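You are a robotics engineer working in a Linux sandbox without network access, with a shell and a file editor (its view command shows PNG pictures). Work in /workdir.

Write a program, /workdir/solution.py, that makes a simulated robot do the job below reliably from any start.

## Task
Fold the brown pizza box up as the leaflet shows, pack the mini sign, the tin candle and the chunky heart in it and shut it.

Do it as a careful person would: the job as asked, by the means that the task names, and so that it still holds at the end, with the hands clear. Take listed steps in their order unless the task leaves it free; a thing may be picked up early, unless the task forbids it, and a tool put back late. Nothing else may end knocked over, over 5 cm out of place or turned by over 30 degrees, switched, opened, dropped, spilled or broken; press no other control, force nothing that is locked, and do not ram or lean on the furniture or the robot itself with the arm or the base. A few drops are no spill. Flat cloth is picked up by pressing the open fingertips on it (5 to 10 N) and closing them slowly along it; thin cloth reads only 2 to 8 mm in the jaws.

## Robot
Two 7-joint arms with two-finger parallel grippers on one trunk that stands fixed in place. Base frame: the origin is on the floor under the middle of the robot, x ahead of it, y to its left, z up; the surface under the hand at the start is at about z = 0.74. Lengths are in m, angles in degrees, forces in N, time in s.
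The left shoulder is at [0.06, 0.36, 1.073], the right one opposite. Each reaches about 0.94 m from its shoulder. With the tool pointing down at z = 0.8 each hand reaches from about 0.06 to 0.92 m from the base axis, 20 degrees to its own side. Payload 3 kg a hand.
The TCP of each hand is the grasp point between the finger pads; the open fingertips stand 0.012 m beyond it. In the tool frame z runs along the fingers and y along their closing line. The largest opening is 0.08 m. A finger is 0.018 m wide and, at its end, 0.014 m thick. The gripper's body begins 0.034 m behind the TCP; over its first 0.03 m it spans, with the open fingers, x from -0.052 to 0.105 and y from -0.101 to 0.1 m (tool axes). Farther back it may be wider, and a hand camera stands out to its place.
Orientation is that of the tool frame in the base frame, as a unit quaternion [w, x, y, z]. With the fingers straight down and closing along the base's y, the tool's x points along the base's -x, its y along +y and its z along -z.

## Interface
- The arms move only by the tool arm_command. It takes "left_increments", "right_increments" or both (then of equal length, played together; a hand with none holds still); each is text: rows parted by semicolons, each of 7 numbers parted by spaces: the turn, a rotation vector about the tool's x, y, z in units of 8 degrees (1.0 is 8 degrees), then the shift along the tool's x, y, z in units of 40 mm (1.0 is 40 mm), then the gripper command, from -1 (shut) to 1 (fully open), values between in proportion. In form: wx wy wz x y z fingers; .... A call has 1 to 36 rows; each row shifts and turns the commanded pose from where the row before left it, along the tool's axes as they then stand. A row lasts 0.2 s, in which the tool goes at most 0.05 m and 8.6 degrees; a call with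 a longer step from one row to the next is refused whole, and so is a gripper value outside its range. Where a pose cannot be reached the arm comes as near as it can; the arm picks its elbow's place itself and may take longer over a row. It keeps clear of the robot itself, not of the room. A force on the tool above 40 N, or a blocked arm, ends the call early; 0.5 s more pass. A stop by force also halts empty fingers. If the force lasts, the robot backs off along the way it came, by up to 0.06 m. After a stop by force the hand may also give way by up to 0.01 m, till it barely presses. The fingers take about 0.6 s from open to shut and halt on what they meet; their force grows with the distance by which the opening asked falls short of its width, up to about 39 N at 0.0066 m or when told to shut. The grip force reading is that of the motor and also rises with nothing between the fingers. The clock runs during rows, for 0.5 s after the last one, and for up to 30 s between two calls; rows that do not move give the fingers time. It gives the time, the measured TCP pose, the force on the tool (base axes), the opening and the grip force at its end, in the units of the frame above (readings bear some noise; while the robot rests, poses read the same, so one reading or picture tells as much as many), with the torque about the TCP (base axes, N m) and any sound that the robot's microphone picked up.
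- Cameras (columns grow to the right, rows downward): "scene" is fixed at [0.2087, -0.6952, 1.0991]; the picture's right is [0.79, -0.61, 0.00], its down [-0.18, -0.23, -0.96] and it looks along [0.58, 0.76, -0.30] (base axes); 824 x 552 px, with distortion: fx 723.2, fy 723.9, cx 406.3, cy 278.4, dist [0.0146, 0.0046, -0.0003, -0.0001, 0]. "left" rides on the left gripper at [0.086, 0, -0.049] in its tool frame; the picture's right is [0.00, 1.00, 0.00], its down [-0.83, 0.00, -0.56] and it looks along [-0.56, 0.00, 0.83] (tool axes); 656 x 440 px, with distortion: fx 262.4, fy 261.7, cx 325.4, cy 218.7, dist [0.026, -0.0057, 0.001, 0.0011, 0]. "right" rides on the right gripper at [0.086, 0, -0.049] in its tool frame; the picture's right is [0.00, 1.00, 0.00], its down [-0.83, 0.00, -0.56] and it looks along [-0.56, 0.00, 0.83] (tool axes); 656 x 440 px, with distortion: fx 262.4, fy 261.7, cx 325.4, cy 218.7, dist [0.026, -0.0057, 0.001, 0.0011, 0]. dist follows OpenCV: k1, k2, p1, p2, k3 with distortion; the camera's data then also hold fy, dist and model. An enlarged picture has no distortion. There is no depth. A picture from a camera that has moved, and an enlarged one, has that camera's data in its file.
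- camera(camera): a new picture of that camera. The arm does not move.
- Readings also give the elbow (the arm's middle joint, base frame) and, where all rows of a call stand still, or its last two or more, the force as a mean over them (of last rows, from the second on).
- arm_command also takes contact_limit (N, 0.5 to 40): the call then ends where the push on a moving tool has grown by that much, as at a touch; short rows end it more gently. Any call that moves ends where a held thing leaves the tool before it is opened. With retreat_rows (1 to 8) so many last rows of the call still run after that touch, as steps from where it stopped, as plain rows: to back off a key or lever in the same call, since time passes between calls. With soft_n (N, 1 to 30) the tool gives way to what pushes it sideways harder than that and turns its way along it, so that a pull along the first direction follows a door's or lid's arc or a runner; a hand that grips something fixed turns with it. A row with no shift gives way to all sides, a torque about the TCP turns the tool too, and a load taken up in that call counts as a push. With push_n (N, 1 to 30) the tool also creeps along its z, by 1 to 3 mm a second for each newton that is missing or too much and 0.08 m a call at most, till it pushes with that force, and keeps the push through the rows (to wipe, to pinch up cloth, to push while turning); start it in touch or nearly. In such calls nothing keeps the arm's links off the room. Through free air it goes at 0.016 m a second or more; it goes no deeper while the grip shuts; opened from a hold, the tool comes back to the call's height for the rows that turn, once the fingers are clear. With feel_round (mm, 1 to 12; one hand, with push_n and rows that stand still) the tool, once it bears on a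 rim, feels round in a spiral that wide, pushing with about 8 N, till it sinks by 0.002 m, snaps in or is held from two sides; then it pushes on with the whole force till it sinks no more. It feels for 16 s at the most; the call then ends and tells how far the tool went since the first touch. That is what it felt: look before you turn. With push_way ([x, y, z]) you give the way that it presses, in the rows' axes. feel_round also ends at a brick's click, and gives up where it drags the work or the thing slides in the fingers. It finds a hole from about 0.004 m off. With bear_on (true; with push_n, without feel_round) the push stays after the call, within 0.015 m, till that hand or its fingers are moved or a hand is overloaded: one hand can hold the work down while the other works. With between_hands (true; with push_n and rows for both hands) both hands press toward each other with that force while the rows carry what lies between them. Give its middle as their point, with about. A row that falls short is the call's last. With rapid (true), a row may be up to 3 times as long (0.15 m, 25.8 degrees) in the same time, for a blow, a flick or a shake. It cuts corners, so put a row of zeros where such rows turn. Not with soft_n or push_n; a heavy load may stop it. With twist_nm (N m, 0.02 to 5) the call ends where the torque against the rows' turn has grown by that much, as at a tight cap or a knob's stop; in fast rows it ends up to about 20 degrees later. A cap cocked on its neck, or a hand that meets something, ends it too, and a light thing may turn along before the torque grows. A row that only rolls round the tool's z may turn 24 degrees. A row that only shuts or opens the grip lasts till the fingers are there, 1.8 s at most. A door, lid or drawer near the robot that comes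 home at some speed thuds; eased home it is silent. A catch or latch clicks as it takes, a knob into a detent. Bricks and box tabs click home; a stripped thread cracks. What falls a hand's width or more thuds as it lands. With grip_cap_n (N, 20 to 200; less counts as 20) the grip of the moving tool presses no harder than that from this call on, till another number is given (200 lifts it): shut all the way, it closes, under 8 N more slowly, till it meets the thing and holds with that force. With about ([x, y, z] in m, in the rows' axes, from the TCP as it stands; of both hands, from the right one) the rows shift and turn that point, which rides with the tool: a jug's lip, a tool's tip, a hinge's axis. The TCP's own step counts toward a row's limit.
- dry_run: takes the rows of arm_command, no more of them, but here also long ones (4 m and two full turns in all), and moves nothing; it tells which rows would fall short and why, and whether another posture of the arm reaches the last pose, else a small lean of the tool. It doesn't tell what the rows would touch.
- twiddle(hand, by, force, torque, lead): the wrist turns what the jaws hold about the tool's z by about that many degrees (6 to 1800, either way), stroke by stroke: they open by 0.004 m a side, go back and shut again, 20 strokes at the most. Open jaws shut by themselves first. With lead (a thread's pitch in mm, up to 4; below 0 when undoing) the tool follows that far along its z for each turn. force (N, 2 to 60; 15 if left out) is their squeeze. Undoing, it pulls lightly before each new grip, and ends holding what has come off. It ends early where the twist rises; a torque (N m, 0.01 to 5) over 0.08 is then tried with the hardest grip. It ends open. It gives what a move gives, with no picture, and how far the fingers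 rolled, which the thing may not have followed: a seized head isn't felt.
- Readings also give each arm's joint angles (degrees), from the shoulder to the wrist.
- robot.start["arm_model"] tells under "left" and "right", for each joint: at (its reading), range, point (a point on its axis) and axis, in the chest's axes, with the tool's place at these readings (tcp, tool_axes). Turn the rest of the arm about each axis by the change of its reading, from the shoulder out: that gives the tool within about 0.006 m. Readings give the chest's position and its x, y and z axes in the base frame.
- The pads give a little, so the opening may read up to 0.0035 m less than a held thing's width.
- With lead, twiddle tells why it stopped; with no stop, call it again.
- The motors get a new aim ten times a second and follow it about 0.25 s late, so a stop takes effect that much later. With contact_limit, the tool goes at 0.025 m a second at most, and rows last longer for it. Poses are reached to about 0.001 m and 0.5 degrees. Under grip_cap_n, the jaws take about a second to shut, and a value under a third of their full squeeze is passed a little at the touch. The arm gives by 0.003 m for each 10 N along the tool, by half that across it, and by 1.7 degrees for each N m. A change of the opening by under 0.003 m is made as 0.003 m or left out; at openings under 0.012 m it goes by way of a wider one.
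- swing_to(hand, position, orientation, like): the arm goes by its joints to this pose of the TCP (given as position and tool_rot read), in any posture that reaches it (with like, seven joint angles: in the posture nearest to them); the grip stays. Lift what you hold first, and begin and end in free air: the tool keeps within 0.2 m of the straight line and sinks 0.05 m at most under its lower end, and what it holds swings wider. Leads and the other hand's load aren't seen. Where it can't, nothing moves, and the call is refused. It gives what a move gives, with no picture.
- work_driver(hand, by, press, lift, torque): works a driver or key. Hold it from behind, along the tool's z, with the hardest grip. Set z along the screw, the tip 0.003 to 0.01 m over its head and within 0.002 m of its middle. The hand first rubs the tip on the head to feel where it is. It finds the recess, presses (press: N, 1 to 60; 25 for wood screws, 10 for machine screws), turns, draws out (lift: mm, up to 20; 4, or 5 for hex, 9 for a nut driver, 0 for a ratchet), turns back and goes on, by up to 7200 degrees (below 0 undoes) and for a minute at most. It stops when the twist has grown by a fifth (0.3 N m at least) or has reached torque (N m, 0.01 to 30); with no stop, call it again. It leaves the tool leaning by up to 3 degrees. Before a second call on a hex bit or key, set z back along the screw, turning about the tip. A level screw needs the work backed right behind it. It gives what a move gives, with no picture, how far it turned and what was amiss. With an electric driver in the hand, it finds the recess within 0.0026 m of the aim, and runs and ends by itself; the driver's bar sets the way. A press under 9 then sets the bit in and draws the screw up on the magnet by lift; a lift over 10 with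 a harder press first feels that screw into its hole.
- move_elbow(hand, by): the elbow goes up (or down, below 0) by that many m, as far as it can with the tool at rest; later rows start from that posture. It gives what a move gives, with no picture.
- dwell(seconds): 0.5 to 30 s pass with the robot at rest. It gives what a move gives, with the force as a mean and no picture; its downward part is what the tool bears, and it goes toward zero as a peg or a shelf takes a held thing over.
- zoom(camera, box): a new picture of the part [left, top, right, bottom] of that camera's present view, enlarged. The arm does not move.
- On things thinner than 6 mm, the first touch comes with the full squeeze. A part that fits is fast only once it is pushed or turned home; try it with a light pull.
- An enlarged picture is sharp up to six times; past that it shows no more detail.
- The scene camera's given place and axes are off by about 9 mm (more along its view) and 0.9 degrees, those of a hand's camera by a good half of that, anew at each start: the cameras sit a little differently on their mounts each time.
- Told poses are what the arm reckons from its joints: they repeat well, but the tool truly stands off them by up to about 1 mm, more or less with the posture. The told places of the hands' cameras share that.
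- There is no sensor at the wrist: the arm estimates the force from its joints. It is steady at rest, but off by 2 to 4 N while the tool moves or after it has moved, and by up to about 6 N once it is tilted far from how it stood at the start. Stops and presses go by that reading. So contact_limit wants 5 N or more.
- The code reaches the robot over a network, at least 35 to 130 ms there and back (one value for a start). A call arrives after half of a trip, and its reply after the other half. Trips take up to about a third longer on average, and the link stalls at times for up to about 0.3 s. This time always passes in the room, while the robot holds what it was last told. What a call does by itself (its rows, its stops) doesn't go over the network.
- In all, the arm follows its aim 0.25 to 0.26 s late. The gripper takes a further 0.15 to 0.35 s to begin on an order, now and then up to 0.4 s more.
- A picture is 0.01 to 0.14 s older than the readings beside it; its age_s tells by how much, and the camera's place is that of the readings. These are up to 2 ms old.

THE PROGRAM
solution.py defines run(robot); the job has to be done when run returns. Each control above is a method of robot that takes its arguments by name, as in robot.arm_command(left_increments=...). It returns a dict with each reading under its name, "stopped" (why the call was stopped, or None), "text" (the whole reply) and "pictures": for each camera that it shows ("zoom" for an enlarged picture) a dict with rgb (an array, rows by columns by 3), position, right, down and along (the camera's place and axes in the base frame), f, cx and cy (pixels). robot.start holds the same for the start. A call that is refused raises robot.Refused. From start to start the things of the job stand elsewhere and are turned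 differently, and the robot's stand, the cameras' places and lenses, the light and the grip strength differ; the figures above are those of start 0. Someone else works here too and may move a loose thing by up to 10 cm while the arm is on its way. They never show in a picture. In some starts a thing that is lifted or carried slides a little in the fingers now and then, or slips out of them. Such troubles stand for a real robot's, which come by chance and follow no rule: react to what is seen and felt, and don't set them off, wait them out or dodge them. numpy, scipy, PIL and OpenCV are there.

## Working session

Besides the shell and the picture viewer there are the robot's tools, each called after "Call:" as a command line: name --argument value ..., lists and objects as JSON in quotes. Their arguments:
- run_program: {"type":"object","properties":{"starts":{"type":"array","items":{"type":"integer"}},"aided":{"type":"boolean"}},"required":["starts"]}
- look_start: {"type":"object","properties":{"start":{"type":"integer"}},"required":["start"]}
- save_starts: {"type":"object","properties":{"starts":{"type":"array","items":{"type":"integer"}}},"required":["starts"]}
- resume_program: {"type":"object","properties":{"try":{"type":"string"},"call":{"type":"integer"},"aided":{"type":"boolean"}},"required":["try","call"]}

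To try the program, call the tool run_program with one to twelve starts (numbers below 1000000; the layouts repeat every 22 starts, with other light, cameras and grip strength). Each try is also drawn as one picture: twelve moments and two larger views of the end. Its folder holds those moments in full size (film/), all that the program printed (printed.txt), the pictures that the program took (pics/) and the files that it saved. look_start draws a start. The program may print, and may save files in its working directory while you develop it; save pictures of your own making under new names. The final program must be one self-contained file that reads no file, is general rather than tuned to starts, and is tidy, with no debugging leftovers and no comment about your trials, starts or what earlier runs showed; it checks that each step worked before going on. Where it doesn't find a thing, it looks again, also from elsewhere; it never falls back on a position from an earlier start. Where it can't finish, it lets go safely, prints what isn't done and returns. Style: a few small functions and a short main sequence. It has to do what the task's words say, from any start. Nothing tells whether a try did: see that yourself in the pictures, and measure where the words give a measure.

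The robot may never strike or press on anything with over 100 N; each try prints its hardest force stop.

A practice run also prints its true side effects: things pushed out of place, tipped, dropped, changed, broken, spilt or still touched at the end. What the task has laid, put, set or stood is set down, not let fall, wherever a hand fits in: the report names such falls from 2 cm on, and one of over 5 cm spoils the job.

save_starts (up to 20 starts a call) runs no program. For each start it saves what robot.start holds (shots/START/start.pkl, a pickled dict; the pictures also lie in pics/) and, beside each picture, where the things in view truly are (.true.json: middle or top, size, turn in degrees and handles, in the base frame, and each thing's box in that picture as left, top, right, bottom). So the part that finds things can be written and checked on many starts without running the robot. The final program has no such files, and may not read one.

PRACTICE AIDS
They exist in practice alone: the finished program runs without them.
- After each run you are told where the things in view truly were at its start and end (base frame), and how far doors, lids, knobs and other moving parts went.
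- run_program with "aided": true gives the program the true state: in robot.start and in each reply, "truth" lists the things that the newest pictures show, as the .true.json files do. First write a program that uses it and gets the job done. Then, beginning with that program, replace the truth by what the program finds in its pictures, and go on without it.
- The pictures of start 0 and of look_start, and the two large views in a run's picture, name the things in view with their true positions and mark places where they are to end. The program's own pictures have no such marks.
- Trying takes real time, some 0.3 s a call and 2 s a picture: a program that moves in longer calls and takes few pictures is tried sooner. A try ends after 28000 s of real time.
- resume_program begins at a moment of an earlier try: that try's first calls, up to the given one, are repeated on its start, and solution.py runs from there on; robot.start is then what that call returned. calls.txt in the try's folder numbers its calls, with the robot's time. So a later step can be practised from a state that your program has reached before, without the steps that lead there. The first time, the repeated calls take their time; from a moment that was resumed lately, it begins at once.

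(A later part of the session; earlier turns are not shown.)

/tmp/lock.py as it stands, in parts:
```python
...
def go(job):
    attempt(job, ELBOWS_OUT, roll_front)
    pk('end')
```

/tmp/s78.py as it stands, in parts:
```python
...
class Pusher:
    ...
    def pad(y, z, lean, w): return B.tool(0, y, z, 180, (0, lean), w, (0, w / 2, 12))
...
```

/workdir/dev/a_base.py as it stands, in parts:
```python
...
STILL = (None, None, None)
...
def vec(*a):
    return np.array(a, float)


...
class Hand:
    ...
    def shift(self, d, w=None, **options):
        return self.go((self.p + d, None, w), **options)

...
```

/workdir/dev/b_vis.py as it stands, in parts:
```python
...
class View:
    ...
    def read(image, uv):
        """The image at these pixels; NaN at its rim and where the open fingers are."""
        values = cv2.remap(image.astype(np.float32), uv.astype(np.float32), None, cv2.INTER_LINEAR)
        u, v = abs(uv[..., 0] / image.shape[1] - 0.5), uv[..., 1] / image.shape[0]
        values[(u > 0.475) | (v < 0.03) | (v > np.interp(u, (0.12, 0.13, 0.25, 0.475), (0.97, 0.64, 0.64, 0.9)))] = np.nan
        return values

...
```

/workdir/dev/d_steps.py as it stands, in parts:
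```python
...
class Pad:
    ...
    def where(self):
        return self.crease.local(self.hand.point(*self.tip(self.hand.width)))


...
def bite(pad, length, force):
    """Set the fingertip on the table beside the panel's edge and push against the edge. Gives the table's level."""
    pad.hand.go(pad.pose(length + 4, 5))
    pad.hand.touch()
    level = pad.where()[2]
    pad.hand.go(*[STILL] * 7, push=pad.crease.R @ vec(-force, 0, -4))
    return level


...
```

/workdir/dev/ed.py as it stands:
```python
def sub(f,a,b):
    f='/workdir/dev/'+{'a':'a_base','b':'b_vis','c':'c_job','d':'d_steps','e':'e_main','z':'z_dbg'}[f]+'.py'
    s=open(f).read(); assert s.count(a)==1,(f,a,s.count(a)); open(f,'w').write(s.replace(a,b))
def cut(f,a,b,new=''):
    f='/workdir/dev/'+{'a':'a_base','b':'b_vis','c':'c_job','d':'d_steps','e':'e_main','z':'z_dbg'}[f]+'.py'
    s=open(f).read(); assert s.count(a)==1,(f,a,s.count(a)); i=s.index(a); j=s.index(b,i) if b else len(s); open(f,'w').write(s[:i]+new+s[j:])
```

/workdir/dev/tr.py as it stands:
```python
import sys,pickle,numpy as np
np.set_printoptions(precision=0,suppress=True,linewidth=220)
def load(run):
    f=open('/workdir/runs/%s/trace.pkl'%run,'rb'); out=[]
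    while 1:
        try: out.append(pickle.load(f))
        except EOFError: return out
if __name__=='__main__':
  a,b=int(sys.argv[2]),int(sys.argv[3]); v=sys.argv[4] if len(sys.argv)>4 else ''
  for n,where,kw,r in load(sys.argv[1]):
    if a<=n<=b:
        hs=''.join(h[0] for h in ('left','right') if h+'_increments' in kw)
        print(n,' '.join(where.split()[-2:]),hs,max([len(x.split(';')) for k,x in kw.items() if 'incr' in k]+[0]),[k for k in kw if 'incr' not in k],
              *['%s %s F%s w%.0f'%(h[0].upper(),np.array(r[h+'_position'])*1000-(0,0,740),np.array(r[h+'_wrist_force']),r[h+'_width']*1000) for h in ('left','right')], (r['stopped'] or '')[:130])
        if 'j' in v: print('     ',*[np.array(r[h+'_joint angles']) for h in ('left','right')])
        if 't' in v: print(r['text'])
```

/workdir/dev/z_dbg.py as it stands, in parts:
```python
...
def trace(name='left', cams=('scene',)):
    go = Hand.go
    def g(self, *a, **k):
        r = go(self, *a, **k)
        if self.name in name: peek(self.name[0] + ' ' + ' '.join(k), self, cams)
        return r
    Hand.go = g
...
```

```bash
cd /workdir; python dev/tr.py 118_start6 322 358 | cut -c1-210; tail -32 runs/118_start6/log.txt | cut -c1-200
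```

```text
322 fold:1268 stand_back:670 lr 7 [] L [661. 429. 273.] F[-0. -1. -2.] w80 R [ 661. -369.  271.] F[-0.  2.  0.] w80 
323 stand_back:674 take_posture:231  0 ['hand', 'position', 'orientation', 'like'] L [661. 428. 274.] F[-0. -1. -1.] w80 R [ 661. -369.  271.] F[ 0.  2. -1.] w80 
324 enter:253 _g:1411 l 18 [] L [542. -64.  21.] F[1. 0. 0.] w80 R [ 661. -369.  271.] F[-0.  2. -0.] w80 
325 shift:236 _g:1411 l 18 ['contact_limit'] L [542. -63.  18.] F[ 1. -0.  1.] w80 R [ 661. -369.  271.] F[-0.  1. -0.] w80 stopped in row 13 (left hand): the force on the tool changed by as much as was asked; 
326 hold:894 _g:1411 l 4 ['bear_on', 'push_n', 'push_way'] L [542. -63.  17.] F[-1.  2. 27.] w80 R [ 661. -369.  271.] F[-0.  1. -0.] w80 
327 enter:253 _g:1411 r 11 [] L [542. -63.  17.] F[-2.  3. 29.] w80 R [ 568. -253.   18.] F[-1.  1.  0.] w0 
328 bite:936 _g:1411 r 1 [] L [542. -63.  17.] F[-2.  3. 27.] w80 R [ 568. -254.   18.] F[-0.  1.  0.] w0 
329 shift:236 _g:1411 r 18 ['contact_limit'] L [542. -63.  17.] F[-2.  2. 27.] w80 R [ 568. -254.   12.] F[-2.  4.  1.] w0 stopped in row 14 (right hand): the force on the tool changed by as much as was asked; 
330 bite:939 _g:1411 r 7 ['push_n', 'push_way'] L [542. -63.  17.] F[-1.  3. 27.] w80 R [ 568. -251.   12.] F[ -3. -14.   9.] w0 
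331 lift_edge:952 _g:1411 r 8 ['push_n', 'push_way'] L [543. -62.  17.] F[-2.  4. 27.] w80 R [ 569. -245.   31.] F[  1. -13.   2.] w0 
332 leave:257 _g:1411 r 2 [] L [543. -62.  17.] F[-1.  4. 27.] w80 R [ 568. -260.   31.] F[ 1.  3. -0.] w0 
333 bite:936 _g:1411 r 1 [] L [543. -62.  17.] F[-2.  5. 28.] w80 R [ 568. -254.   17.] F[-0.  2. -1.] w0 
334 shift:236 _g:1411 r 18 ['contact_limit'] L [543. -62.  17.] F[-0.  3. 26.] w80 R [ 568. -254.   12.] F[0. 2. 0.] w0 stopped in row 14 (right hand): the force on the tool changed by as much as was asked; the
335 bite:939 _g:1411 r 7 ['push_n', 'push_way'] L [543. -62.  18.] F[-0. -1.  1.] w80 R [ 570. -250.   13.] F[0. 1. 2.] w7 stopped in row 3 (right hand): the force on the tool passed its limit at 40 N (the read
336 jaws:239 _g:1411 r 5 [] L [543. -62.  18.] F[-1. -0.  3.] w80 R [ 569. -250.   12.] F[-0.  2. -2.] w32 
337 leave:257 _g:1411 r 2 [] L [543. -62.  18.] F[-0.  0.  3.] w80 R [ 569. -274.   12.] F[-0.  4.  2.] w32 
338 leave:257 _g:1411 r 6 [] L [543. -62.  18.] F[-0. -0.  3.] w80 R [ 569. -275.  129.] F[0. 1. 0.] w32 
339 leave:257 _g:1411 l 6 [] L [543. -62. 129.] F[ 1. -0. -3.] w80 R [ 569. -275.  129.] F[-1.  2. -1.] w32 
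340 _fresh:1394 views:604 lr 12 [] L [552. 261. 241.] F[ 1. -2. -0.] w80 R [ 554. -189.  242.] F[ 0.  0. -0.] w80 
343 fold:1268 stand_back:670 lr 7 [] L [660. 430. 270.] F[ 1. -1. -1.] w80 R [ 660. -370.  272.] F[-1.  2.  0.] w80 
344 enter:253 _g:1411 l 18 [] L [543. -64.  20.] F[ 1.  1. -1.] w80 R [ 660. -370.  272.] F[-1.  2.  1.] w80 
345 shift:236 _g:1411 l 18 ['contact_limit'] L [543. -64.  18.] F[ 2.  1. -0.] w80 R [ 660. -370.  272.] F[-1.  2.  1.] w80 stopped in row 6 (left hand): the force on the tool changed by as much as was asked; t
346 hold:894 _g:1411 l 4 ['bear_on', 'push_n', 'push_way'] L [542. -63.  17.] F[-0.  3. 28.] w80 R [ 660. -369.  273.] F[-1.  2.  1.] w80 
347 enter:253 _g:1411 r 11 [] L [542. -63.  17.] F[ 0.  2. 28.] w80 R [ 570. -254.   17.] F[-0.  1.  0.] w0 
348 bite:936 _g:1411 r 1 [] L [542. -63.  17.] F[-0.  2. 28.] w80 R [ 570. -254.   17.] F[-0.  2.  1.] w0 
349 shift:236 _g:1411 r 18 ['contact_limit'] L [542. -64.  17.] F[ 0.  2. 27.] w80 R [ 569. -253.   12.] F[-1.  2. -0.] w0 stopped in row 16 (right hand): the force on the tool changed by as much as was asked; 
350 bite:939 _g:1411 r 7 ['push_n', 'push_way'] L [543. -63.  17.] F[ 0.  3. 28.] w80 R [ 570. -249.   13.] F[ -3. -13.   8.] w0 
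351 lift_edge:952 _g:1411 r 8 ['push_n', 'push_way'] L [543. -62.  17.] F[-0.  5. 28.] w80 R [ 571. -241.   32.] F[  0. -11.   3.] w0 
352 leave:257 _g:1411 r 2 [] L [543. -62.  17.] F[-0.  4. 28.] w80 R [ 570. -259.   31.] F[2. 2. 0.] w0 
353 bite:936 _g:1411 r 1 [] L [543. -62.  17.] F[-0.  4. 28.] w80 R [ 570. -253.   17.] F[-1.  1. -1.] w0 
354 shift:236 _g:1411 r 18 ['contact_limit'] L [543. -62.  17.] F[-0.  4. 28.] w80 R [ 570. -254.   12.] F[1. 1. 1.] w0 stopped in row 12 (right hand): the force on the tool changed by as much as was asked; the
355 bite:939 _g:1411 r 7 ['push_n', 'push_way'] L [543. -62.  18.] F[-0.  0.  2.] w80 R [ 570. -249.   12.] F[-2. -0.  4.] w0 stopped in row 3 (right hand): the force on the tool passed its limit at 40 N (the r
356 leave:257 _g:1411 r 2 [] L [543. -62.  18.] F[-0.  1.  2.] w80 R [ 570. -274.   12.] F[-0.  1. -1.] w0 
357 leave:257 _g:1411 r 6 [] L [543. -62.  18.] F[0. 0. 2.] w80 R [ 570. -274.  129.] F[-0.  0.  0.] w0 
358 leave:257 _g:1411 l 6 [] L [543. -63. 129.] F[ 1. -1. -1.] w80 R [ 570. -274.  129.] F[0. 2. 0.] w0 
223/512s roll_front
244/572s    heard: click, click
250/582s  look [543.4  78.3  -1.2] err [ 1.6  0.4 -0.5] FW=85(89) wt=101(89) iw=89(90)
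250/582s fold_back_ears
266/620s  look [538.4  79.   -2.4] err [-0.3  0.9 -0.4] fbe=91() nbe=90()
266/620s fold_far_wing
274/642s    bite 15 level 1.0 [  38.7 -273.     0.9] [14.   1.1  4.1]
275/644s    arc 8 [  74.7 -265.6   24.6] [13.4 -1.6  0.3]
279/651s    bite 15 level 1.0 [  36.8 -271.9    0.8] [14.5  2.3  3.3]
280/659s    arc 36 [  52.9 -263.    41.2] [2.5 2.4 2.7]
289/673s  look [544.   79.8  -3.9] err [ 0.4  0.2 -0.3] fw=50(52)
289/673s slide_tray
303/701s  look [547.  109.9  -0.1] err [ 0.3  0.5 -0.5] 
303/701s fold_near_wing
312/732s    arc 36 [ -56.6 -263.5   43. ] [-6.1  2.1  1.9]
321/746s  look [542.3 110.7   0.2] err [ 0.   0.6 -0.5] nw=44(50)
321/746s fold_flap
330/770s    bite 15 level 0.3 [40.  25.   0.2] [13.6 -3.4  9.1]
331/773s    arc 8 [  25.6 -355.9   19.3] [  1.3 -12.9   1.5]
335/779s   STOP stopped in row 3 (right hand): the force on the tool passed its limit at 40 N (the readings are from after the stop); the commanded pose is now the me 
342/789s  look [542.3 111.8   0.4] err [ 0.5  0.4 -0.4] flap=7(7)
342/789s fold_flap
350/811s    bite 15 level 0.6 [39.2 25.7  0.5] [13.2 -2.7  8.4]
351/813s    arc 8 [  26.  -352.9   19.6] [  0.3 -11.1   2.8]
355/819s   STOP stopped in row 3 (right hand): the force on the tool passed its limit at 40 N (the readings are from after the stop); the commanded pose is now the me 
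361/827s  look [541.5 112.5   0.6] err [ 0.1  0.1 -0.3] flap=14(14)
361/827s fold_flap
369/849s   STOP stopped in row 3 (right hand): the force on the tool passed its limit at 40 N (the readings are from after the stop); the commanded pose is now the me 
375/856s  look [541.5 112.9   0.6] err [ 0.1  0.2 -0.3] flap=14(14)
375/856s fold_flap
383/878s   STOP stopped in row 3 (right hand): the force on the tool passed its limit at 40 N (the readings are from after the stop); the commanded pose is now the me 
390/888s  look [541.5 113.    0.5] err [ 0.1  0.3 -0.4] flap=14(14)
```

```bash
cd /workdir; cat dev/tr.py; python - <<'E'
import pickle
f=open('runs/118_start6/trace.pkl','rb')
while True:
    try: n,w,kw,r=pickle.load(f)
    except EOFError: break
    if n in (335,369): print(n, kw, r['text'][:900])
E
python dev/tr.py 118_start6 365 370 | cut -c1-150
```

```text
import sys,pickle,numpy as np
np.set_printoptions(precision=0,suppress=True,linewidth=220)
def load(run):
    f=open('/workdir/runs/%s/trace.pkl'%run,'rb'); out=[]
    while 1:
        try: out.append(pickle.load(f))
        except EOFError: return out
if __name__=='__main__':
  a,b=int(sys.argv[2]),int(sys.argv[3]); v=sys.argv[4] if len(sys.argv)>4 else ''
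  for n,where,kw,r in load(sys.argv[1]):
    if a<=n<=b:
        hs=''.join(h[0] for h in ('left','right') if h+'_increments' in kw)
        print(n,' '.join(where.split()[-2:]),hs,max([len(x.split(';')) for k,x in kw.items() if 'incr' in k]+[0]),[k for k in kw if 'incr' not in k],
              *['%s %s F%s w%.0f'%(h[0].upper(),np.array(r[h+'_position'])*1000-(0,0,740),np.array(r[h+'_wrist_force']),r[h+'_width']*1000) for h in ('left','right')], (r['stopped'] or '')[:130])
        if 'j' in v: print('     ',*[np.array(r[h+'_joint angles']) for h in ('left','right')])
        if 't' in v: print(r['text'])
335 {'right_increments': '-0.00000 -0.00000 -0.00000 0.00000 0.00000 0.00000 -1.00000;-0.00000 0.00000 0.00000 0.00000 0.00000 0.00000 -1.00000;-0.00000 0.00000 -0.00000 0.00000 0.00000 0.00000 -1.00000;-0.00000 0.00000 0.00000 0.00000 0.00000 0.00000 -1.00000;-0.00000 0.00000 0.00000 0.00000 0.00000 0.00000 -1.00000;-0.00000 0.00000 0.00000 0.00000 0.00000 0.00000 -1.00000;-0.00000 0.00000 0.00000 0.00000 0.00000 0.00000 -1.00000', 'push_n': 15.524174696260024, 'push_way': [np.float64(-0.9655021094100431), np.float64(0.0003865957973063412), np.float64(0.2603949447828182)]} time: 779.3
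left_position: [0.5429, -0.0623, 0.7576]
left_tool_rot: [0.124, 0.645, 0.747, -0.107]
left_wrist_force: [-0.1, -1.3, 1.3]
left_mean force: [-1.18, 3.87, 26.59]
left_torque: [0.04, -0.02, -0.1]
left_width: 0.0797
left_finger_force: 0.1
left_joint angles: [0.0, 53.2, 36.6, 110.3, -45.1, 17.4, -17.4]
left_elbow: [0.353, 0.311, 1.209]
right_position: [0.5695, -0.2495, 0.7526]
right_tool_rot: [0.0, 0.708, -0.706, 0.0]
right_wrist_force: [0.5, 0.8, 1.6]
right_mean force: [-1.79, -1.91, 5.61]
right_torque: [-0.25, 0.0, 0.04]
right_width: 0.0068
right_finger_force: 0.0
right_joint angles: [-29.3, 40.5, 36.2, 126.4, -51.9, 29.2, -42.3]
right_elbow: [0.3068, -0.4429, 1.27]
right joints allow a turn about the tool's z of: [240.0, -170.0]
chest position: [0.0001, -0.0001, 1.0729]
chest axes: [[1.0, 0.0, 0.0001], [0.0, 1.0, 0.0], [-0.0001, 0.0, 1.0]]
stops so far: 2, the hardest at 40 N
s
369 {'right_increments': '-0.00000 0.00000 0.00000 0.00000 0.00000 0.00000 -1.00000;-0.00000 0.00000 0.00000 0.00000 0.00000 0.00000 -1.00000;-0.00000 -0.00000 0.00000 0.00000 0.00000 0.00000 -1.00000;-0.00000 -0.00000 0.00000 0.00000 0.00000 0.00000 -1.00000;-0.00000 -0.00000 -0.00000 0.00000 0.00000 0.00000 -1.00000;-0.00000 0.00000 0.00000 0.00000 0.00000 0.00000 -1.00000;-0.00000 0.00000 0.00000 0.00000 0.00000 0.00000 -1.00000', 'push_n': 15.524174696260022, 'push_way': [np.float64(-0.965502162004666), np.float64(-0.00029538277596223616), np.float64(0.2603948692146822)]} time: 849.0
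left_position: [0.5426, -0.0614, 0.7576]
left_tool_rot: [0.127, 0.645, 0.745, -0.109]
left_wrist_force: [0.0, -0.7, 1.8]
left_mean force: [-1.46, 2.21, 27.05]
left_torque: [0.02, 0.18, -0.06]
left_width: 0.0797
left_finger_force: 0.1
left_joint angles: [-6.6, 58.0, 43.3, 109.0, -57.4, 21.8, -10.7]
left_elbow: [0.3641, 0.338, 1.1901]
right_position: [0.5699, -0.2477, 0.7523]
right_tool_rot: [0.0, 0.712, -0.702, 0.0]
right_wrist_force: [-1.2, 3.2, -0.2]
right_mean force: [-2.35, -2.9, 6.4]
right_torque: [-0.15, -0.15, 0.1]
right_width: 0.0
right_finger_force: 30.4
right_joint angles: [-29.8, 41.0, 36.8, 126.2, -52.6, 29.6, -42.4]
right_elbow: [0.308, -0.4451, 1.2681]
right joints allow a turn about the tool's z of: [240.0, -170.0]
chest position: [-0.0, -0.0001, 1.073]
chest axes: [[1.0, 0.0, 0.0], [0.0, 1.0, 0.0], [0.0, 0.0, 1.0]]
stops so far: 4, the hardest at 40 N
stopped i
365 hold:894 _g:1411 l 4 ['bear_on', 'push_n', 'push_way'] L [542. -61.  17.] F[-2.  2. 27.] w80 R [ 660. -369.  273.] F[-0.  0. -0.] w80 
366 enter:253 _g:1411 r 11 [] L [542. -61.  17.] F[-2.  3. 28.] w80 R [ 570. -253.   17.] F[-0.  1.  1.] w0 
367 bite:936 _g:1411 r 1 [] L [542. -61.  17.] F[-2.  2. 27.] w80 R [ 570. -253.   17.] F[-0.  1.  0.] w0 
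368 shift:236 _g:1411 r 18 ['contact_limit'] L [542. -61.  17.] F[-1.  1. 26.] w80 R [ 570. -252.   12.] F[-2.  0.  1.] w0 stopped in row 14 (right ha
369 bite:939 _g:1411 r 7 ['push_n', 'push_way'] L [543. -61.  18.] F[ 0. -1.  2.] w80 R [ 570. -248.   12.] F[-1.  3. -0.] w0 stopped in row 3 (right 
370 leave:257 _g:1411 r 2 [] L [543. -61.  18.] F[ 0. -0.  3.] w80 R [ 570. -274.   13.] F[-0.  2. -1.] w0 
```

```bash
cd /workdir; python3 - <<'E'
exec(open('/workdir/dev/ed.py').read())
sub('d', '''    level = pad.where()[2]
    pad.hand.go(*[STILL] * 7, push''', '''    level = pad.where()[2]
    pad.hand.shift(pad.crease.R @ vec(-9, 0, 0), step=0.6, contact_limit=7)
    pad.hand.go(*[STILL] * 6, push''')
E
sh dev/build dbg
```

```text
(no output)
```

Call:
run_program --starts '[6,14,10]' --aided true

```text
start 6: the program ran to its end; ended at 1037 s after 465 calls; force stops 1, the hardest at 40 N; side effects: none; picture: runs/124_start6/film.png
truly, at the start (base frame, m): brown pizza box middle [0.574, 0.095, 0.741], turned -177.0 degrees; mini sign middle [0.618, -0.327, 0.751], turned -92.0 degrees; brown pizza box inside top [0.574, 0.094, 0.743], turned -177.0 degrees; tin candle middle [0.844, -0.317, 0.756], turned -105.0 degrees; chunky heart middle [0.659, 0.348, 0.75], turned 83.0 degrees; brown pizza box front wall middle [0.567, 0.211, 0.741], turned to -0.0 degrees (shut 90.0, open 0.0); brown pizza box wall top middle [0.566, 0.238, 0.741], turned to -0.0 degrees (shut 90.0, open 0.0); brown pizza box inner wall middle [0.564, 0.265, 0.741], turned to 0.0 degrees (shut 90.0, open 0.0); brown pizza box left front ear middle [0.678, 0.219, 0.741], turned to -0.0 degrees (shut 90.0, open 0.0); brown pizza box left side middle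 [0.684, 0.102, 0.741], turned to 0.0 degrees (shut 90.0, open 0.0); brown pizza box right front ear middle [0.457, 0.206, 0.741], turned to -0.0 degrees (shut 90.0, open 0.0); brown pizza box right lid wing middle [0.486, -0.139, 0.741], turned to 0.0 degrees (shut 90.0, open 0.0); brown pizza box right side middle [0.463, 0.089, 0.741], turned to -0.0 degrees (shut 90.0, open 0.0); brown pizza box lid flap middle [0.593, -0.236, 0.741], turned to 0.0 degrees (shut 90.0, open 0.0); brown pizza box lid middle [0.587, -0.131, 0.741], turned to 0.0 degrees (shut 90.0, open 0.0); brown pizza box back wall middle [0.58, -0.02, 0.741], turned to -0.0 degrees (shut 90.0, open 0.0)
truly, at the end (base frame, m): brown pizza box middle [0.538, 0.043, 0.741], turned 120.0 degrees; brown pizza box lid middle [0.534, 0.041, 0.786], turned to 91.7 degrees (shut 90.0, open 0.0); brown pizza box wall top middle [0.614, 0.088, 0.79], turned to 82.4 degrees (shut 90.0, open 0.0); brown pizza box right lid wing middle [0.494, 0.114, 0.767], turned to 87.7 degrees (shut 90.0, open 0.0); brown pizza box right side middle [0.494, 0.118, 0.766], turned to 89.4 degrees (shut 90.0, open 0.0); brown pizza box left lid wing middle [0.578, -0.029, 0.767], turned to 87.8 degrees (shut 90.0, open 0.0); brown pizza box left side middle [0.582, -0.032, 0.766], turned to 89.4 degrees (shut 90.0, open 0.0); brown pizza box inner wall middle [0.611, 0.086, 0.767], turned to 96.6 degrees (shut 90.0, open 0.0); brown pizza box lid flap middle [0.606, 0.083, 0.763], turned to 94.7 degrees (shut 90.0, open 0.0); brown pizza box front wall middle [0.617, 0.09, 0.766], turned to 89.4 degrees (shut 90.0, open 0.0); brown pizza box right back ear middle [0.431, 0.05, 0.766], turned to 90.0 degrees (shut 90.0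, open 0.0); brown pizza box back wall middle [0.459, -0.003, 0.766], turned to 90.5 degrees (shut 90.0, open 0.0); box leaflet middle [0.935, -0.007, 0.873], turned -84.0 degrees
truly, parts that move: brown pizza box front wall turns from 90 (shut) to 0 (open) degrees: -0 at the start, -0 to 92.1 on the way, 89.4 at the end; brown pizza box wall top turns from 90 (shut) to 0 (open) degrees: -0 at the start, -0 to 88.8 on the way, 82.4 at the end; brown pizza box inner wall turns from 90 (shut) to 0 (open) degrees: 0 at the start, 0 to 120.1 on the way, 96.6 at the end; brown pizza box left front ear turns from 90 (shut) to 0 (open) degrees: -0 at the start, -76.3 to 104.3 on the way, 89.6 at the end; brown pizza box left side turns from 90 (shut) to 0 (open) degrees: 0 at the start, 0 to 160.3 on the way, 89.4 at the end; brown pizza box right front ear turns from 90 (shut) to 0 (open) degrees: -0 at the start, -75.3 to 100.9 on the way, 89.6 at the end; brown pizza box right lid wing turns from 90 (shut) to 0 (open) degrees: 0 at the start, 0 to 95.1 on the way, 87.7 at the end; brown pizza box right side turns from 90 (shut) to 0 (open) degrees: -0 at the start, -0 to 160 on the way, 89.4 at the end
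Not done: shut the lid ("press lid" did not work).

start 14: the program ran to its end; ended at 851 s after 398 calls; force stops 2, the hardest at 40 N; side effects: none; picture: runs/124_start14/film.png
truly, at the start (base frame, m): brown pizza box middle [0.695, 0.056, 0.741], turned 176.0 degrees; mini sign middle [0.638, -0.411, 0.751], turned 47.0 degrees; brown pizza box inside top [0.695, 0.055, 0.743], turned 176.0 degrees; tin candle middle [0.736, -0.363, 0.756], turned -15.0 degrees; chunky heart middle [0.904, 0.314, 0.75], turned 3.0 degrees; brown pizza box right front ear middle [0.593, 0.181, 0.741], turned to -0.0 degrees (shut 90.0, open 0.0); brown pizza box right side middle [0.585, 0.064, 0.741], turned to 0.0 degrees (shut 90.0, open 0.0); brown pizza box wall top middle [0.705, 0.199, 0.741], turned to -0.0 degrees (shut 90.0, open 0.0); brown pizza box front wall middle [0.703, 0.172, 0.741], turned to -0.0 degrees (shut 90.0, open 0.0); brown pizza box inner wall middle [0.707, 0.226, 0.741], turned to 0.0 degrees (shut 90.0, open 0.0); brown pizza box lid flap middle [0.671, -0.275, 0.741], turned to 0.0 degrees (shut 90.0, open 0.0); brown pizza box right lid wing middle [0.578, -0.165, 0.741], turned to 0.0 degrees (shut 90.0, open 0.0); brown pizza box lid middle [0.679, -0.169, 0.741], turned to 0.0 degrees (shut 90.0, open 0.0); brown pizza box right back ear middle [0.577, -0.051, 0.741], turned to 0.0 degrees (shut 90.0, open 0.0); brown pizza box left front ear middle [0.814, 0.166, 0.741], turned to -0.0 degrees (shut 90.0, open 0.0); brown pizza box left lid wing middle [0.779, -0.18, 0.741], turned to 0.0 degrees (shut 90.0, open 0.0)
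truly, at the end (base frame, m): brown pizza box middle [0.638, 0.04, 0.741], turned 120.0 degrees; mini sign middle [0.803, 0.222, 0.751], turned 30.0 degrees; brown pizza box inside top [0.636, 0.039, 0.743], turned 120.0 degrees; tin candle middle [0.799, 0.12, 0.756], turned -153.0 degrees; chunky heart middle [0.904, 0.314, 0.75], turned 3.0 degrees; brown pizza box right front ear middle [0.686, 0.134, 0.766], turned to 89.6 degrees (shut 90.0, open 0.0); brown pizza box wall top middle [0.715, 0.084, 0.79], turned to 85.8 degrees (shut 90.0, open 0.0); brown pizza box front wall middle [0.718, 0.085, 0.766], turned to 89.4 degrees (shut 90.0, open 0.0); brown pizza box inner wall middle [0.711, 0.082, 0.766], turned to 93.3 degrees (shut 90.0, open 0.0); brown pizza box right side middle [0.595, 0.116, 0.766], turned to 89.1 degrees (shut 90.0, open 0.0); brown pizza box left side middle [0.681, -0.035, 0.766], turned to 89.0 degrees (shut 90.0, open 0.0); box leaflet middle [1.052, 0.041, 0.873], turned -96.0 degrees; brown pizza box left lid wing middle [0.531, -0.128, 0.849], turned to 51.6 degrees (shut 90.0, open 0.0); brown pizza box right back ear middle [0.531, 0.048, 0.766], turned to 87.7 degrees (shut 90.0, open 0.0); tea towel middle [0.708, -0.607, 0.757], its own corners [[0.835, -0.605, 0.742], [0.739, -0.597, 0.741], [0.585, -0.675, 0.741], [0.657, -0.565, 0.755]], 19% lying open; brown pizza box left back ear middle [0.589, -0.056, 0.766], turned to 86.3 degrees (shut 90.0, open 0.0)
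truly, parts that move: brown pizza box right front ear turns from 90 (shut) to 0 (open) degrees: -0 at the start, -73.4 to 99.6 on the way, 89.6 at the end; brown pizza box right side turns from 90 (shut) to 0 (open) degrees: 0 at the start, 0 to 159.5 on the way, 89.1 at the end; brown pizza box wall top turns from 90 (shut) to 0 (open) degrees: -0 at the start, -0 to 89.1 on the way, 85.8 at the end; brown pizza box front wall turns from 90 (shut) to 0 (open) degrees: -0 at the start, -0 to 91.4 on the way, 89.4 at the end; brown pizza box inner wall turns from 90 (shut) to 0 (open) degrees: 0 at the start, 0 to 113.1 on the way, 93.3 at the end; brown pizza box lid flap turns from 90 (shut) to 0 (open) degrees: 0 at the start, 0 to 172 on the way, 94.1 at the end; brown pizza box right lid wing turns from 90 (shut) to 0 (open) degrees: 0 at the start, -0.5 to 97.2 on the way, 50.7 at the end; brown pizza box lid turns from 90 (shut) to 0 (open) degrees: 0 at the start, -1.1 to 25.6 on the way, 15.1 at the end
Not done: pack the items, shut the lid (the tin candle could not be gripped).

start 10: the program ran to its end; ended at 960 s after 438 calls; force stops 2, the hardest at 40 N; side effects: none; picture: runs/124_start10/film.png
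truly, at the start (base frame, m): brown pizza box middle [0.617, 0.045, 0.741], turned -158.0 degrees; mini sign middle [0.566, -0.315, 0.751], turned 147.0 degrees; brown pizza box inside top [0.617, 0.043, 0.743], turned -158.0 degrees; tin candle middle [0.848, -0.297, 0.756], turned -69.0 degrees; chunky heart middle [0.566, 0.319, 0.75], turned -93.0 degrees; brown pizza box left front ear middle [0.675, 0.195, 0.741], turned to -0.0 degrees (shut 90.0, open 0.0); brown pizza box wall top middle [0.563, 0.178, 0.741], turned to -0.0 degrees (shut 90.0, open 0.0); brown pizza box inner wall middle [0.553, 0.203, 0.741], turned to 0.0 degrees (shut 90.0, open 0.0); brown pizza box front wall middle [0.573, 0.152, 0.741], turned to -0.0 degrees (shut 90.0, open 0.0); brown pizza box right back ear middle [0.557, -0.103, 0.741], turned to 0.0 degrees (shut 90.0, open 0.0); brown pizza box right lid wing middle [0.609, -0.205, 0.741], turned to 0.0 degrees (shut 90.0, open 0.0); brown pizza box left side middle [0.719, 0.086, 0.741], turned to 0.0 degrees (shut 90.0, open 0.0); brown pizza box right front ear middle [0.47, 0.113, 0.741], turned to -0.0 degrees (shut 90.0, open 0.0); brown pizza box right side middle [0.514, 0.004, 0.741], turned to 0.0 degrees (shut 90.0, open 0.0); brown pizza box back wall middle [0.66, -0.062, 0.741], turned to -0.0 degrees (shut 90.0, open 0.0); brown pizza box lid middle [0.701, -0.165, 0.741], turned to 0.0 degrees (shut 90.0, open 0.0)
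truly, at the end (base frame, m): brown pizza box middle [0.537, 0.037, 0.741], turned 122.0 degrees; brown pizza box inside top [0.535, 0.036, 0.743], turned 122.0 degrees; brown pizza box lid middle [0.533, 0.035, 0.786], turned to 91.7 degrees (shut 90.0, open 0.0); brown pizza box wall top middle [0.612, 0.084, 0.79], turned to 82.6 degrees (shut 90.0, open 0.0); brown pizza box right lid wing middle [0.492, 0.106, 0.767], turned to 87.8 degrees (shut 90.0, open 0.0); brown pizza box right side middle [0.491, 0.111, 0.766], turned to 89.4 degrees (shut 90.0, open 0.0); brown pizza box right front ear middle [0.582, 0.133, 0.766], turned to 89.6 degrees (shut 90.0, open 0.0); brown pizza box left lid wing middle [0.579, -0.034, 0.767], turned to 87.7 degrees (shut 90.0, open 0.0); brown pizza box left side middle [0.583, -0.036, 0.766], turned to 89.4 degrees (shut 90.0, open 0.0); brown pizza box inner wall middle [0.609, 0.082, 0.767], turned to 96.5 degrees (shut 90.0, open 0.0); brown pizza box lid flap middle [0.605, 0.079, 0.763], turned to 93.7 degrees (shut 90.0, open 0.0); brown pizza box front wall middle [0.615, 0.086, 0.766], turned to 89.4 degrees (shut 90.0, open 0.0); brown pizza box right back ear middle [0.43, 0.042, 0.766], turned to 90.0 degrees (shut 90.0, open 0.0); brown pizza box back wall middle [0.459, -0.011, 0.766], turned to 90.5 degrees (shut 90.0, open 0.0); box leaflet middle [0.94, 0.038, 0.873], turned -90.0 degrees
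truly, parts that move: brown pizza box left front ear turns from 90 (shut) to 0 (open) degrees: -0 at the start, -77.6 to 97 on the way, 89.6 at the end; brown pizza box wall top turns from 90 (shut) to 0 (open) degrees: -0 at the start, -0 to 89.2 on the way, 82.6 at the end; brown pizza box inner wall turns from 90 (shut) to 0 (open) degrees: 0 at the start, 0 to 118.9 on the way, 96.5 at the end; brown pizza box front wall turns from 90 (shut) to 0 (open) degrees: -0 at the start, -0 to 91.3 on the way, 89.4 at the end; brown pizza box right back ear turns from 90 (shut) to 0 (open) degrees: 0 at the start, -74.2 to 164.2 on the way, 90 at the end; brown pizza box right lid wing turns from 90 (shut) to 0 (open) degrees: 0 at the start, 0 to 95.6 on the way, 87.8 at the end; brown pizza box left side turns from 90 (shut) to 0 (open) degrees: 0 at the start, 0 to 160.7 on the way, 89.4 at the end; brown pizza box right front ear turns from 90 (shut) to 0 (open) degrees: -0 at the start, -74.3 to 99.8 on the way, 89.6 at the end
```

```bash
cd /workdir; for s in 6 14 10; do echo == $s; grep -v -e ' bite' -e ' arc ' -e 'sight' runs/124_start$s/log.txt | cut -c1-170 | tail -n +3; done
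```

```text
== 6
6/4s   searched chunky heart [661.  347.7  82.5] err [ 2.  -0.3 -0.5]
6/4s survey [574.7  96.5   3. ] err [ 0.9  1.4 -0.2] 
6/4s  table [ 454. -388.  430.] leaflet [ 864.  -240.8] [820.  176.8] [array([ 0.1,  0.2,  0.3,  1.4,  2. , -5.6,  0.3]), array([ 0. , -0.4,  0. , -0.4,  2.6,  4.1,  0.3]
6/4s   [ 616.1 -324.6   87. ] err [-1.9  2.4 -1. ] [ 842.9 -316.     0. ] err [-1.1  1.   0. ] [661.  347.7  82.5] err [ 2.  -0.3 -0.5]
8/9s   grip mini sign right h 267 0 0 room 103
14/19s   held 49.3
18/27s   lowered 0.0 [ 666. -344.   87.] w 49.3
23/32s drag
34/59s  look [546.3 106.6   3. ] err [ 0.7  0.9 -0.5] 
34/59s square_up
45/83s  look [546.7 106.8  -0.4] err [ 0.6  0.8 -0.4] 
45/83s fold_far_side
78/161s  look [542.6 108.7   1.3] err [ 0.5  0.7 -0.5] fs=88(87) ffe=-36(-38) fbe=-37()
78/161s fold_near_side
94/201s  look [543.4 108.2   1.8] err [ 0.4  0.5 -0.6] ns=87(87) nfe=-36(-37) nbe=-34()
94/201s fold_front_ears
109/240s  look [543.3 108.6   1.8] err [ 0.6  0.9 -0.5] ffe=71(74) nfe=68(73)
109/240s crease_front
138/310s  look [543.2 107.6   1.7] err [ 0.6  0.7 -0.3] wt=18(16) FW=15(12) iw=-7(1)
138/310s roll_front
148/348s    stopped in row 13 (left hand): the held thing left the tool;
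158/365s    heard: click, click
165/377s  look [543.5  98.9   0.8] err [ 1.9  0.3 -0.8] FW=86(89) wt=91(87) iw=89(92)
165/377s fold_back_ears
181/418s  look [538.  100.   -0.4] err [-0.2  0.4 -0.2] fbe=91() nbe=90()
181/418s fold_far_wing
209/488s   STOP stopped in row 1 (left hand): the force on the tool passed its limit at 40 N (the readings are from after the stop); the commanded pose is now the mea 
213/493s  look [544.7 100.6  -2.8] err [ 0.1  0.2 -0.6] fw=51(53)
213/493s slide_tray
227/519s  look [547.  110.   -0.2] err [ 0.3  0.4 -0.6] 
227/519s fold_near_wing
245/563s  look [543.8 110.   -0.2] err [ 0.2  0.3 -0.6] nw=45(50)
245/563s fold_flap
269/621s  look [543.3 113.    0.2] err [ 0.7  2.4 -0.2] flap=91(95)
269/621s lift_lid
284/658s  look [543.6 112.1  -0.4] err [ 0.3  1.  -0.4] bw=16() lid=-2(-1)
284/658s raise_back
299/698s  look [544.8 113.3   0.1] err [1.1 1.4 0.2] bw=36() lid=20(17)
299/698s slide_tray
313/732s  look [533.7  39.5 -59.6] err [ 0.6 -0.1 -0.1] 
315/736s   grip mini sign right h 267 0 0 room 57
321/746s   held 49.3
324/758s   lowered 0.2 [564.2  24.9  30.4] w 49.3
332/768s  look [533.4  40.  -59.5] err [0.2 0.3 0.1] 
334/773s   grip tin candle right h 240 0 0 room 44
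340/784s   held 52.7
341/785s    stopped in row 4 (right hand): the held thing left the tool;
341/785s   STOP stopped in row 4 (right hand): the held thing left the tool; the commanded pose is now the measured one 
349/796s   searched tin candle [ 844.9 -316.     0. ] err [-1.1  1.   0. ]
352/799s  look [533.7  40.2 -59.7] err [ 0.4  0.5 -0. ] 
354/803s   grip tin candle right h 240 0 0 room 43
360/814s   held 52.6
363/828s   lowered 0.2 [534.   89.1  60.3] w 52.6
371/836s  look [533.4  40.  -59.7] err [ 0.2  0.3 -0.1] 
373/841s   grip chunky heart left h 82 0 0 room 151
379/849s   held 48.8
382/861s   lowered -1.0 [479.7  38.7  30.3] w 48.8
390/871s  look [533.8  39.9 -59.8] err [ 0.5  0.2 -0.1] 
390/871s tuck_wings
404/907s  look [535.   41.4 -60.7] err [-0.2  0.3 -0.6] lid=68(69) bw=91() fw=49(87) nw=88(87)
404/907s press_lid
420/941s  look [537.7  44.  -60.8] err [ 0.2  1.  -0.9] lid=86(92) bw=-4()
420/941s press_lid
435/972s  look [537.9  44.1 -61. ] err [ 0.2  0.9 -1.1] lid=72(92) bw=-9()
435/972s press_lid
449/1002s  look [537.6  44.6 -60.7] err [-0.2  1.2 -1.1] lid=67(92) bw=-11()
449/1002s press_lid
463/1033s  look [537.7  44.5 -60.7] err [-0.1  1.1 -1.1] lid=76(92) bw=0()
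== 14
6/4s   searched chunky heart [904.7 316.    3. ] err [0.7 2.  0. ]
6/4s survey [694.9  56.1  -3.8] err [-0.5 -0.3  0.3] 
6/4s  table [ 556.8 -438.   380. ] leaflet [ 936.  -160.8] [980.  256.8] [array([-0.1,  0.5, -0.3,  1.5, -4.9, -0.3,  0.6]), array([-0.2,  0.1, -0.3,  0.2, -0.2,  6.9,  0
6/4s   [ 638.8 -411.7   48. ] err [ 0.8 -0.7  1. ] [ 737.5 -362.8    0. ] err [1.5 0.2 0. ] [904.7 316.    3. ] err [0.7 2.  0. ]
6/4s drag
17/35s  look [664.9 101.7  -3.3] err [-1.3 -1.7  0.4] 
17/35s square_up
27/57s  look [647.8 100.8   0.6] err [-1.6 -0.8  0.3] 
27/57s fold_far_side
60/132s  look [645.  102.3   2. ] err [-1.6 -0.9  0.5] fs=88(86) ffe=-35(-36) fbe=-35()
60/132s fold_near_side
77/170s  look [646.  100.8   2.1] err [-1.5 -2.   0.3] ns=88(86) nfe=-37(-36) nbe=-20()
77/170s fold_front_ears
92/208s  look [646.4 101.4   2.1] err [-1.  -1.2  0.5] ffe=68(73) nfe=69(74)
92/208s crease_front
121/278s  look [647.5 100.2   1.8] err [-1.2 -1.1  0.2] wt=10(24) FW=14(4) iw=-5(3)
121/278s roll_front
138/329s    heard: click, click
145/340s  look [650.5  92.3   2.2] err [ 0.2 -1.6  0.2] FW=87(89) wt=91(88) iw=89(91)
145/340s fold_back_ears
154/369s   STOP stopped in row 21 (left hand): the force on the tool passed its limit at 40 N (the readings are from after the stop); the commanded pose is now the me 
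159/374s  look [635.2  97.6  -0.2] err [-1.1 -1.5  0.4] fbe=90() nbe=90()
159/374s fold_far_wing
181/428s   STOP stopped in row 1 (left hand): the force on the tool passed its limit at 40 N (the readings are from after the stop); the commanded pose is now the mea 
185/434s  look [639.3 100.3  -0.9] err [-1.3 -1.1  0.7] fw=51(52)
185/434s fold_near_wing
201/472s  look [635.7 101.1  -0.6] err [-1.2 -1.1  0.7] nw=47(51)
201/472s fold_flap
224/525s  look [634.3 104.   -0.1] err [-2.  -0.1  0.5] flap=93(94)
224/525s lift_lid
239/560s  look [636.6 101.    0.1] err [-1.2 -1.2  0.2] bw=18() lid=-4(-1)
239/560s raise_back
252/595s  look [637.6 102.    0. ] err [-1.   0.4  0.3] bw=39() lid=17(16)
252/595s slide_tray
266/627s  look [636.2  40.2 -59.1] err [-1.5  0.2  0.8] 
268/631s   grip mini sign right h 228 0 0 room 47
274/641s   held 49.4
277/654s   lowered -0.1 [666.9  26.   30.9] w 49.4
285/663s  look [636.4  39.7 -59.2] err [-1.3 -0.3  0.7] 
287/667s   grip tin candle right h 240 0 0 room 193
295/678s   grip tin candle right h 240 0 0 room 192
300/685s   grip tin candle right h 240 0 0 room 134
306/696s   held 52.6
307/701s   STOP the right hand fell short [array([0., 0., 0.]), array([0., 0., 0.])]
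312/711s   STOP the left hand fell short [array([0., 0., 0.]), array([0., 0., 0.])]
315/713s   STOP the left hand fell short [array([0., 0., 0.]), array([0., 0., 0.])]
317/713s   searched tin candle [799.5 119.7   0. ] err [ 0.5 -0.3  0. ]
318/714s   STOP the left hand fell short [array([0., 0., 0.]), array([0., 0., 0.])]
320/714s   searched tin candle [799.5 120.3   0. ] err [0.5 0.3 0. ]
320/714s  look [638.   39.  -59.4] err [ 0.4 -1.   0.6] 
321/715s   STOP the left hand fell short [array([0., 0., 0.]), array([0., 0., 0.])]
324/718s   STOP the left hand fell short [array([0., 0., 0.]), array([0., 0., 0.])]
327/719s   STOP the left hand fell short [array([0., 0., 0.]), array([0., 0., 0.])]
329/719s   searched tin candle [799.5 120.4   0. ] err [0.5 0.4 0. ]
332/722s  look [636.1  39.5 -59.1] err [-1.6 -0.5  0.8] 
335/727s   grip tin candle left h 45 0 0 room 36
340/738s   grip tin candle left h 30 0 0 room 9
345/751s   grip tin candle left h 30 0 0 room 8
351/765s   held 49.6
353/773s   lowered 25.5 [635.9  88.4 270.9] w 49.4
357/785s   lowered 5.3 [822. 232.   0.] w 49.4
365/795s  look [636.6  40.2 -59.7] err [-1.   0.3  0.7] 
367/799s   grip tin candle left h 120 0 0 room 39
376/811s   searched tin candle [798.3 120.4   0. ] err [-0.7  0.4  0. ]
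378/814s   grip tin candle left h 45 0 0 room 34
383/825s   grip tin candle left h 90 0 0 room 31
388/833s   grip tin candle left h 45 0 0 room 30
393/842s   grip tin candle left h 90 0 0 room 30
== 10
6/4s   searched chunky heart [565.4 318.5 265.5] err [-0.6 -0.5 -1.5]
6/4s survey [616.1  44.9  21.9] err [-0.5 -0.1  0. ] 
6/4s  table [ 455.3 -388.   430. ] leaflet [ 846. -178.] [846. 242.] [array([ 0.3,  0.7, -0.2,  3.3, -1.8, -0.3,  0.1]), array([-0.2,  0.2, -0.3,  2.4, -3.8,  3.2,  0.1])
6/4s   [ 566.2 -314.   147. ] err [0.2 1.  0. ] [ 847.3 -294.6    0. ] err [-0.7  2.4  0. ] [565.4 318.5 265.5] err [-0.6 -0.5 -1.5]
8/9s   grip chunky heart left h 86 0 0 room 195
14/18s   held 48.7
18/26s   lowered -0.2 [618. 364. 267.] w 48.7
25/33s   grip mini sign right h 327 0 0 room 163
31/43s   held 49.3
35/53s   lowered 0.1 [ 522. -356.  177.] w 49.3
40/58s drag
51/90s  look [516.5  92.5  21.9] err [-0.6  0.5  0.1] 
51/90s square_up
61/116s  look [543.   93.    0.9] err [-0.4  0.3 -0.1] 
61/116s fold_far_side
94/192s  look [538.   94.7   2.6] err [-0.6  0.5 -0.1] fs=88(88) ffe=-38(-39) fbe=-37()
94/192s fold_near_side
110/229s  look [538.5  94.2   2.8] err [-0.6  0.1  0.2] ns=84(87) nfe=-36(-36) nbe=-34()
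110/229s fold_front_ears
125/266s  look [538.5  93.8   2.8] err [-0.6 -0.4  0.2] ffe=74(73) nfe=72(72)
125/266s crease_front
154/329s  look [539.   93.2   2.8] err [-0.4 -0.2 -0.1] wt=19(23) FW=10(6) iw=-2(1)
154/329s roll_front
163/363s    stopped in row 11 (left hand): the held thing left the tool;
173/380s    heard: click, click
180/391s  look [541.3  83.8   2.5] err [ 1.  -0.4 -0.1] FW=90(89) wt=91(87) iw=89(92)
180/391s fold_back_ears
190/425s   STOP stopped in row 22 (left hand): the force on the tool passed its limit at 40 N (the readings are from after the stop); the commanded pose is now the me 
195/431s  look [522.4  87.   -0.4] err [-0.9 -0.6  0. ] fbe=90() nbe=90()
195/431s slide_tray
209/458s  look [549.1 110.7   0.1] err [-0.6  0.6  0.2] 
209/458s fold_far_wing
239/527s   STOP stopped in row 1 (left hand): the force on the tool passed its limit at 40 N (the readings are from after the stop); the commanded pose is now the mea 
243/534s  look [552.3 106.4  -2. ] err [-0.8  0.   0.1] fw=54(55)
243/534s fold_near_wing
260/577s  look [549.1 107.8  -1.7] err [-0.6  0.6  0.3] nw=47(50)
260/577s fold_flap
284/632s  look [548.7 109.   -1.5] err [-0.7  0.6  0.1] flap=88(94)
284/632s lift_lid
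299/669s  look [549.3 107.7  -1.8] err [-1.   0.3 -0.1] bw=18() lid=-3(-1)
299/669s raise_back
314/707s  look [550.4 108.   -1.4] err [-0.9 -0.4  0.3] bw=38() lid=19(17)
314/707s slide_tray
328/741s  look [534.8  36.3 -59.3] err [-0.1 -0.8  0.7] 
330/746s   grip mini sign right h 177 0 0 room 130
336/757s   held 49.3
339/770s   lowered 0.3 [565.4  21.9  30.7] w 49.3
347/781s  look [535.2  36.3 -59.5] err [ 0.3 -0.8  0.5] 
349/785s   grip tin candle right h 240 -8 0 room 76
355/796s   held 52.9
359/808s   lowered 0.2 [ 846. -296.    0.] w 52.9
367/817s  look [535.   36.6 -59.4] err [ 0.  -0.5  0.7] 
370/822s   grip tin candle right h 240 0 0 room 67
376/833s   held 52.9
379/846s   lowered -0.6 [535.1  85.5  60.6] w 52.9
387/854s  look [535.   36.2 -59.5] err [ 0.1 -0.9  0.6] 
389/859s   grip chunky heart left h 82 0 0 room 162
395/868s   held 48.7
398/880s   lowered -0.4 [ 481.3   34.7 -149.5] w 48.7
406/890s  look [535.3  36.4 -59.5] err [ 0.3 -0.7  0.6] 
406/890s tuck_wings
420/922s  look [537.1  36.3 -58.7] err [ 0.2 -0.8 -0. ] lid=73(74) bw=86() fw=87(87) nw=88(87)
420/922s press_lid
436/957s  look [537.1  36.7 -58.4] err [ 0.3 -0.5  0. ] lid=88(92) bw=90()
```

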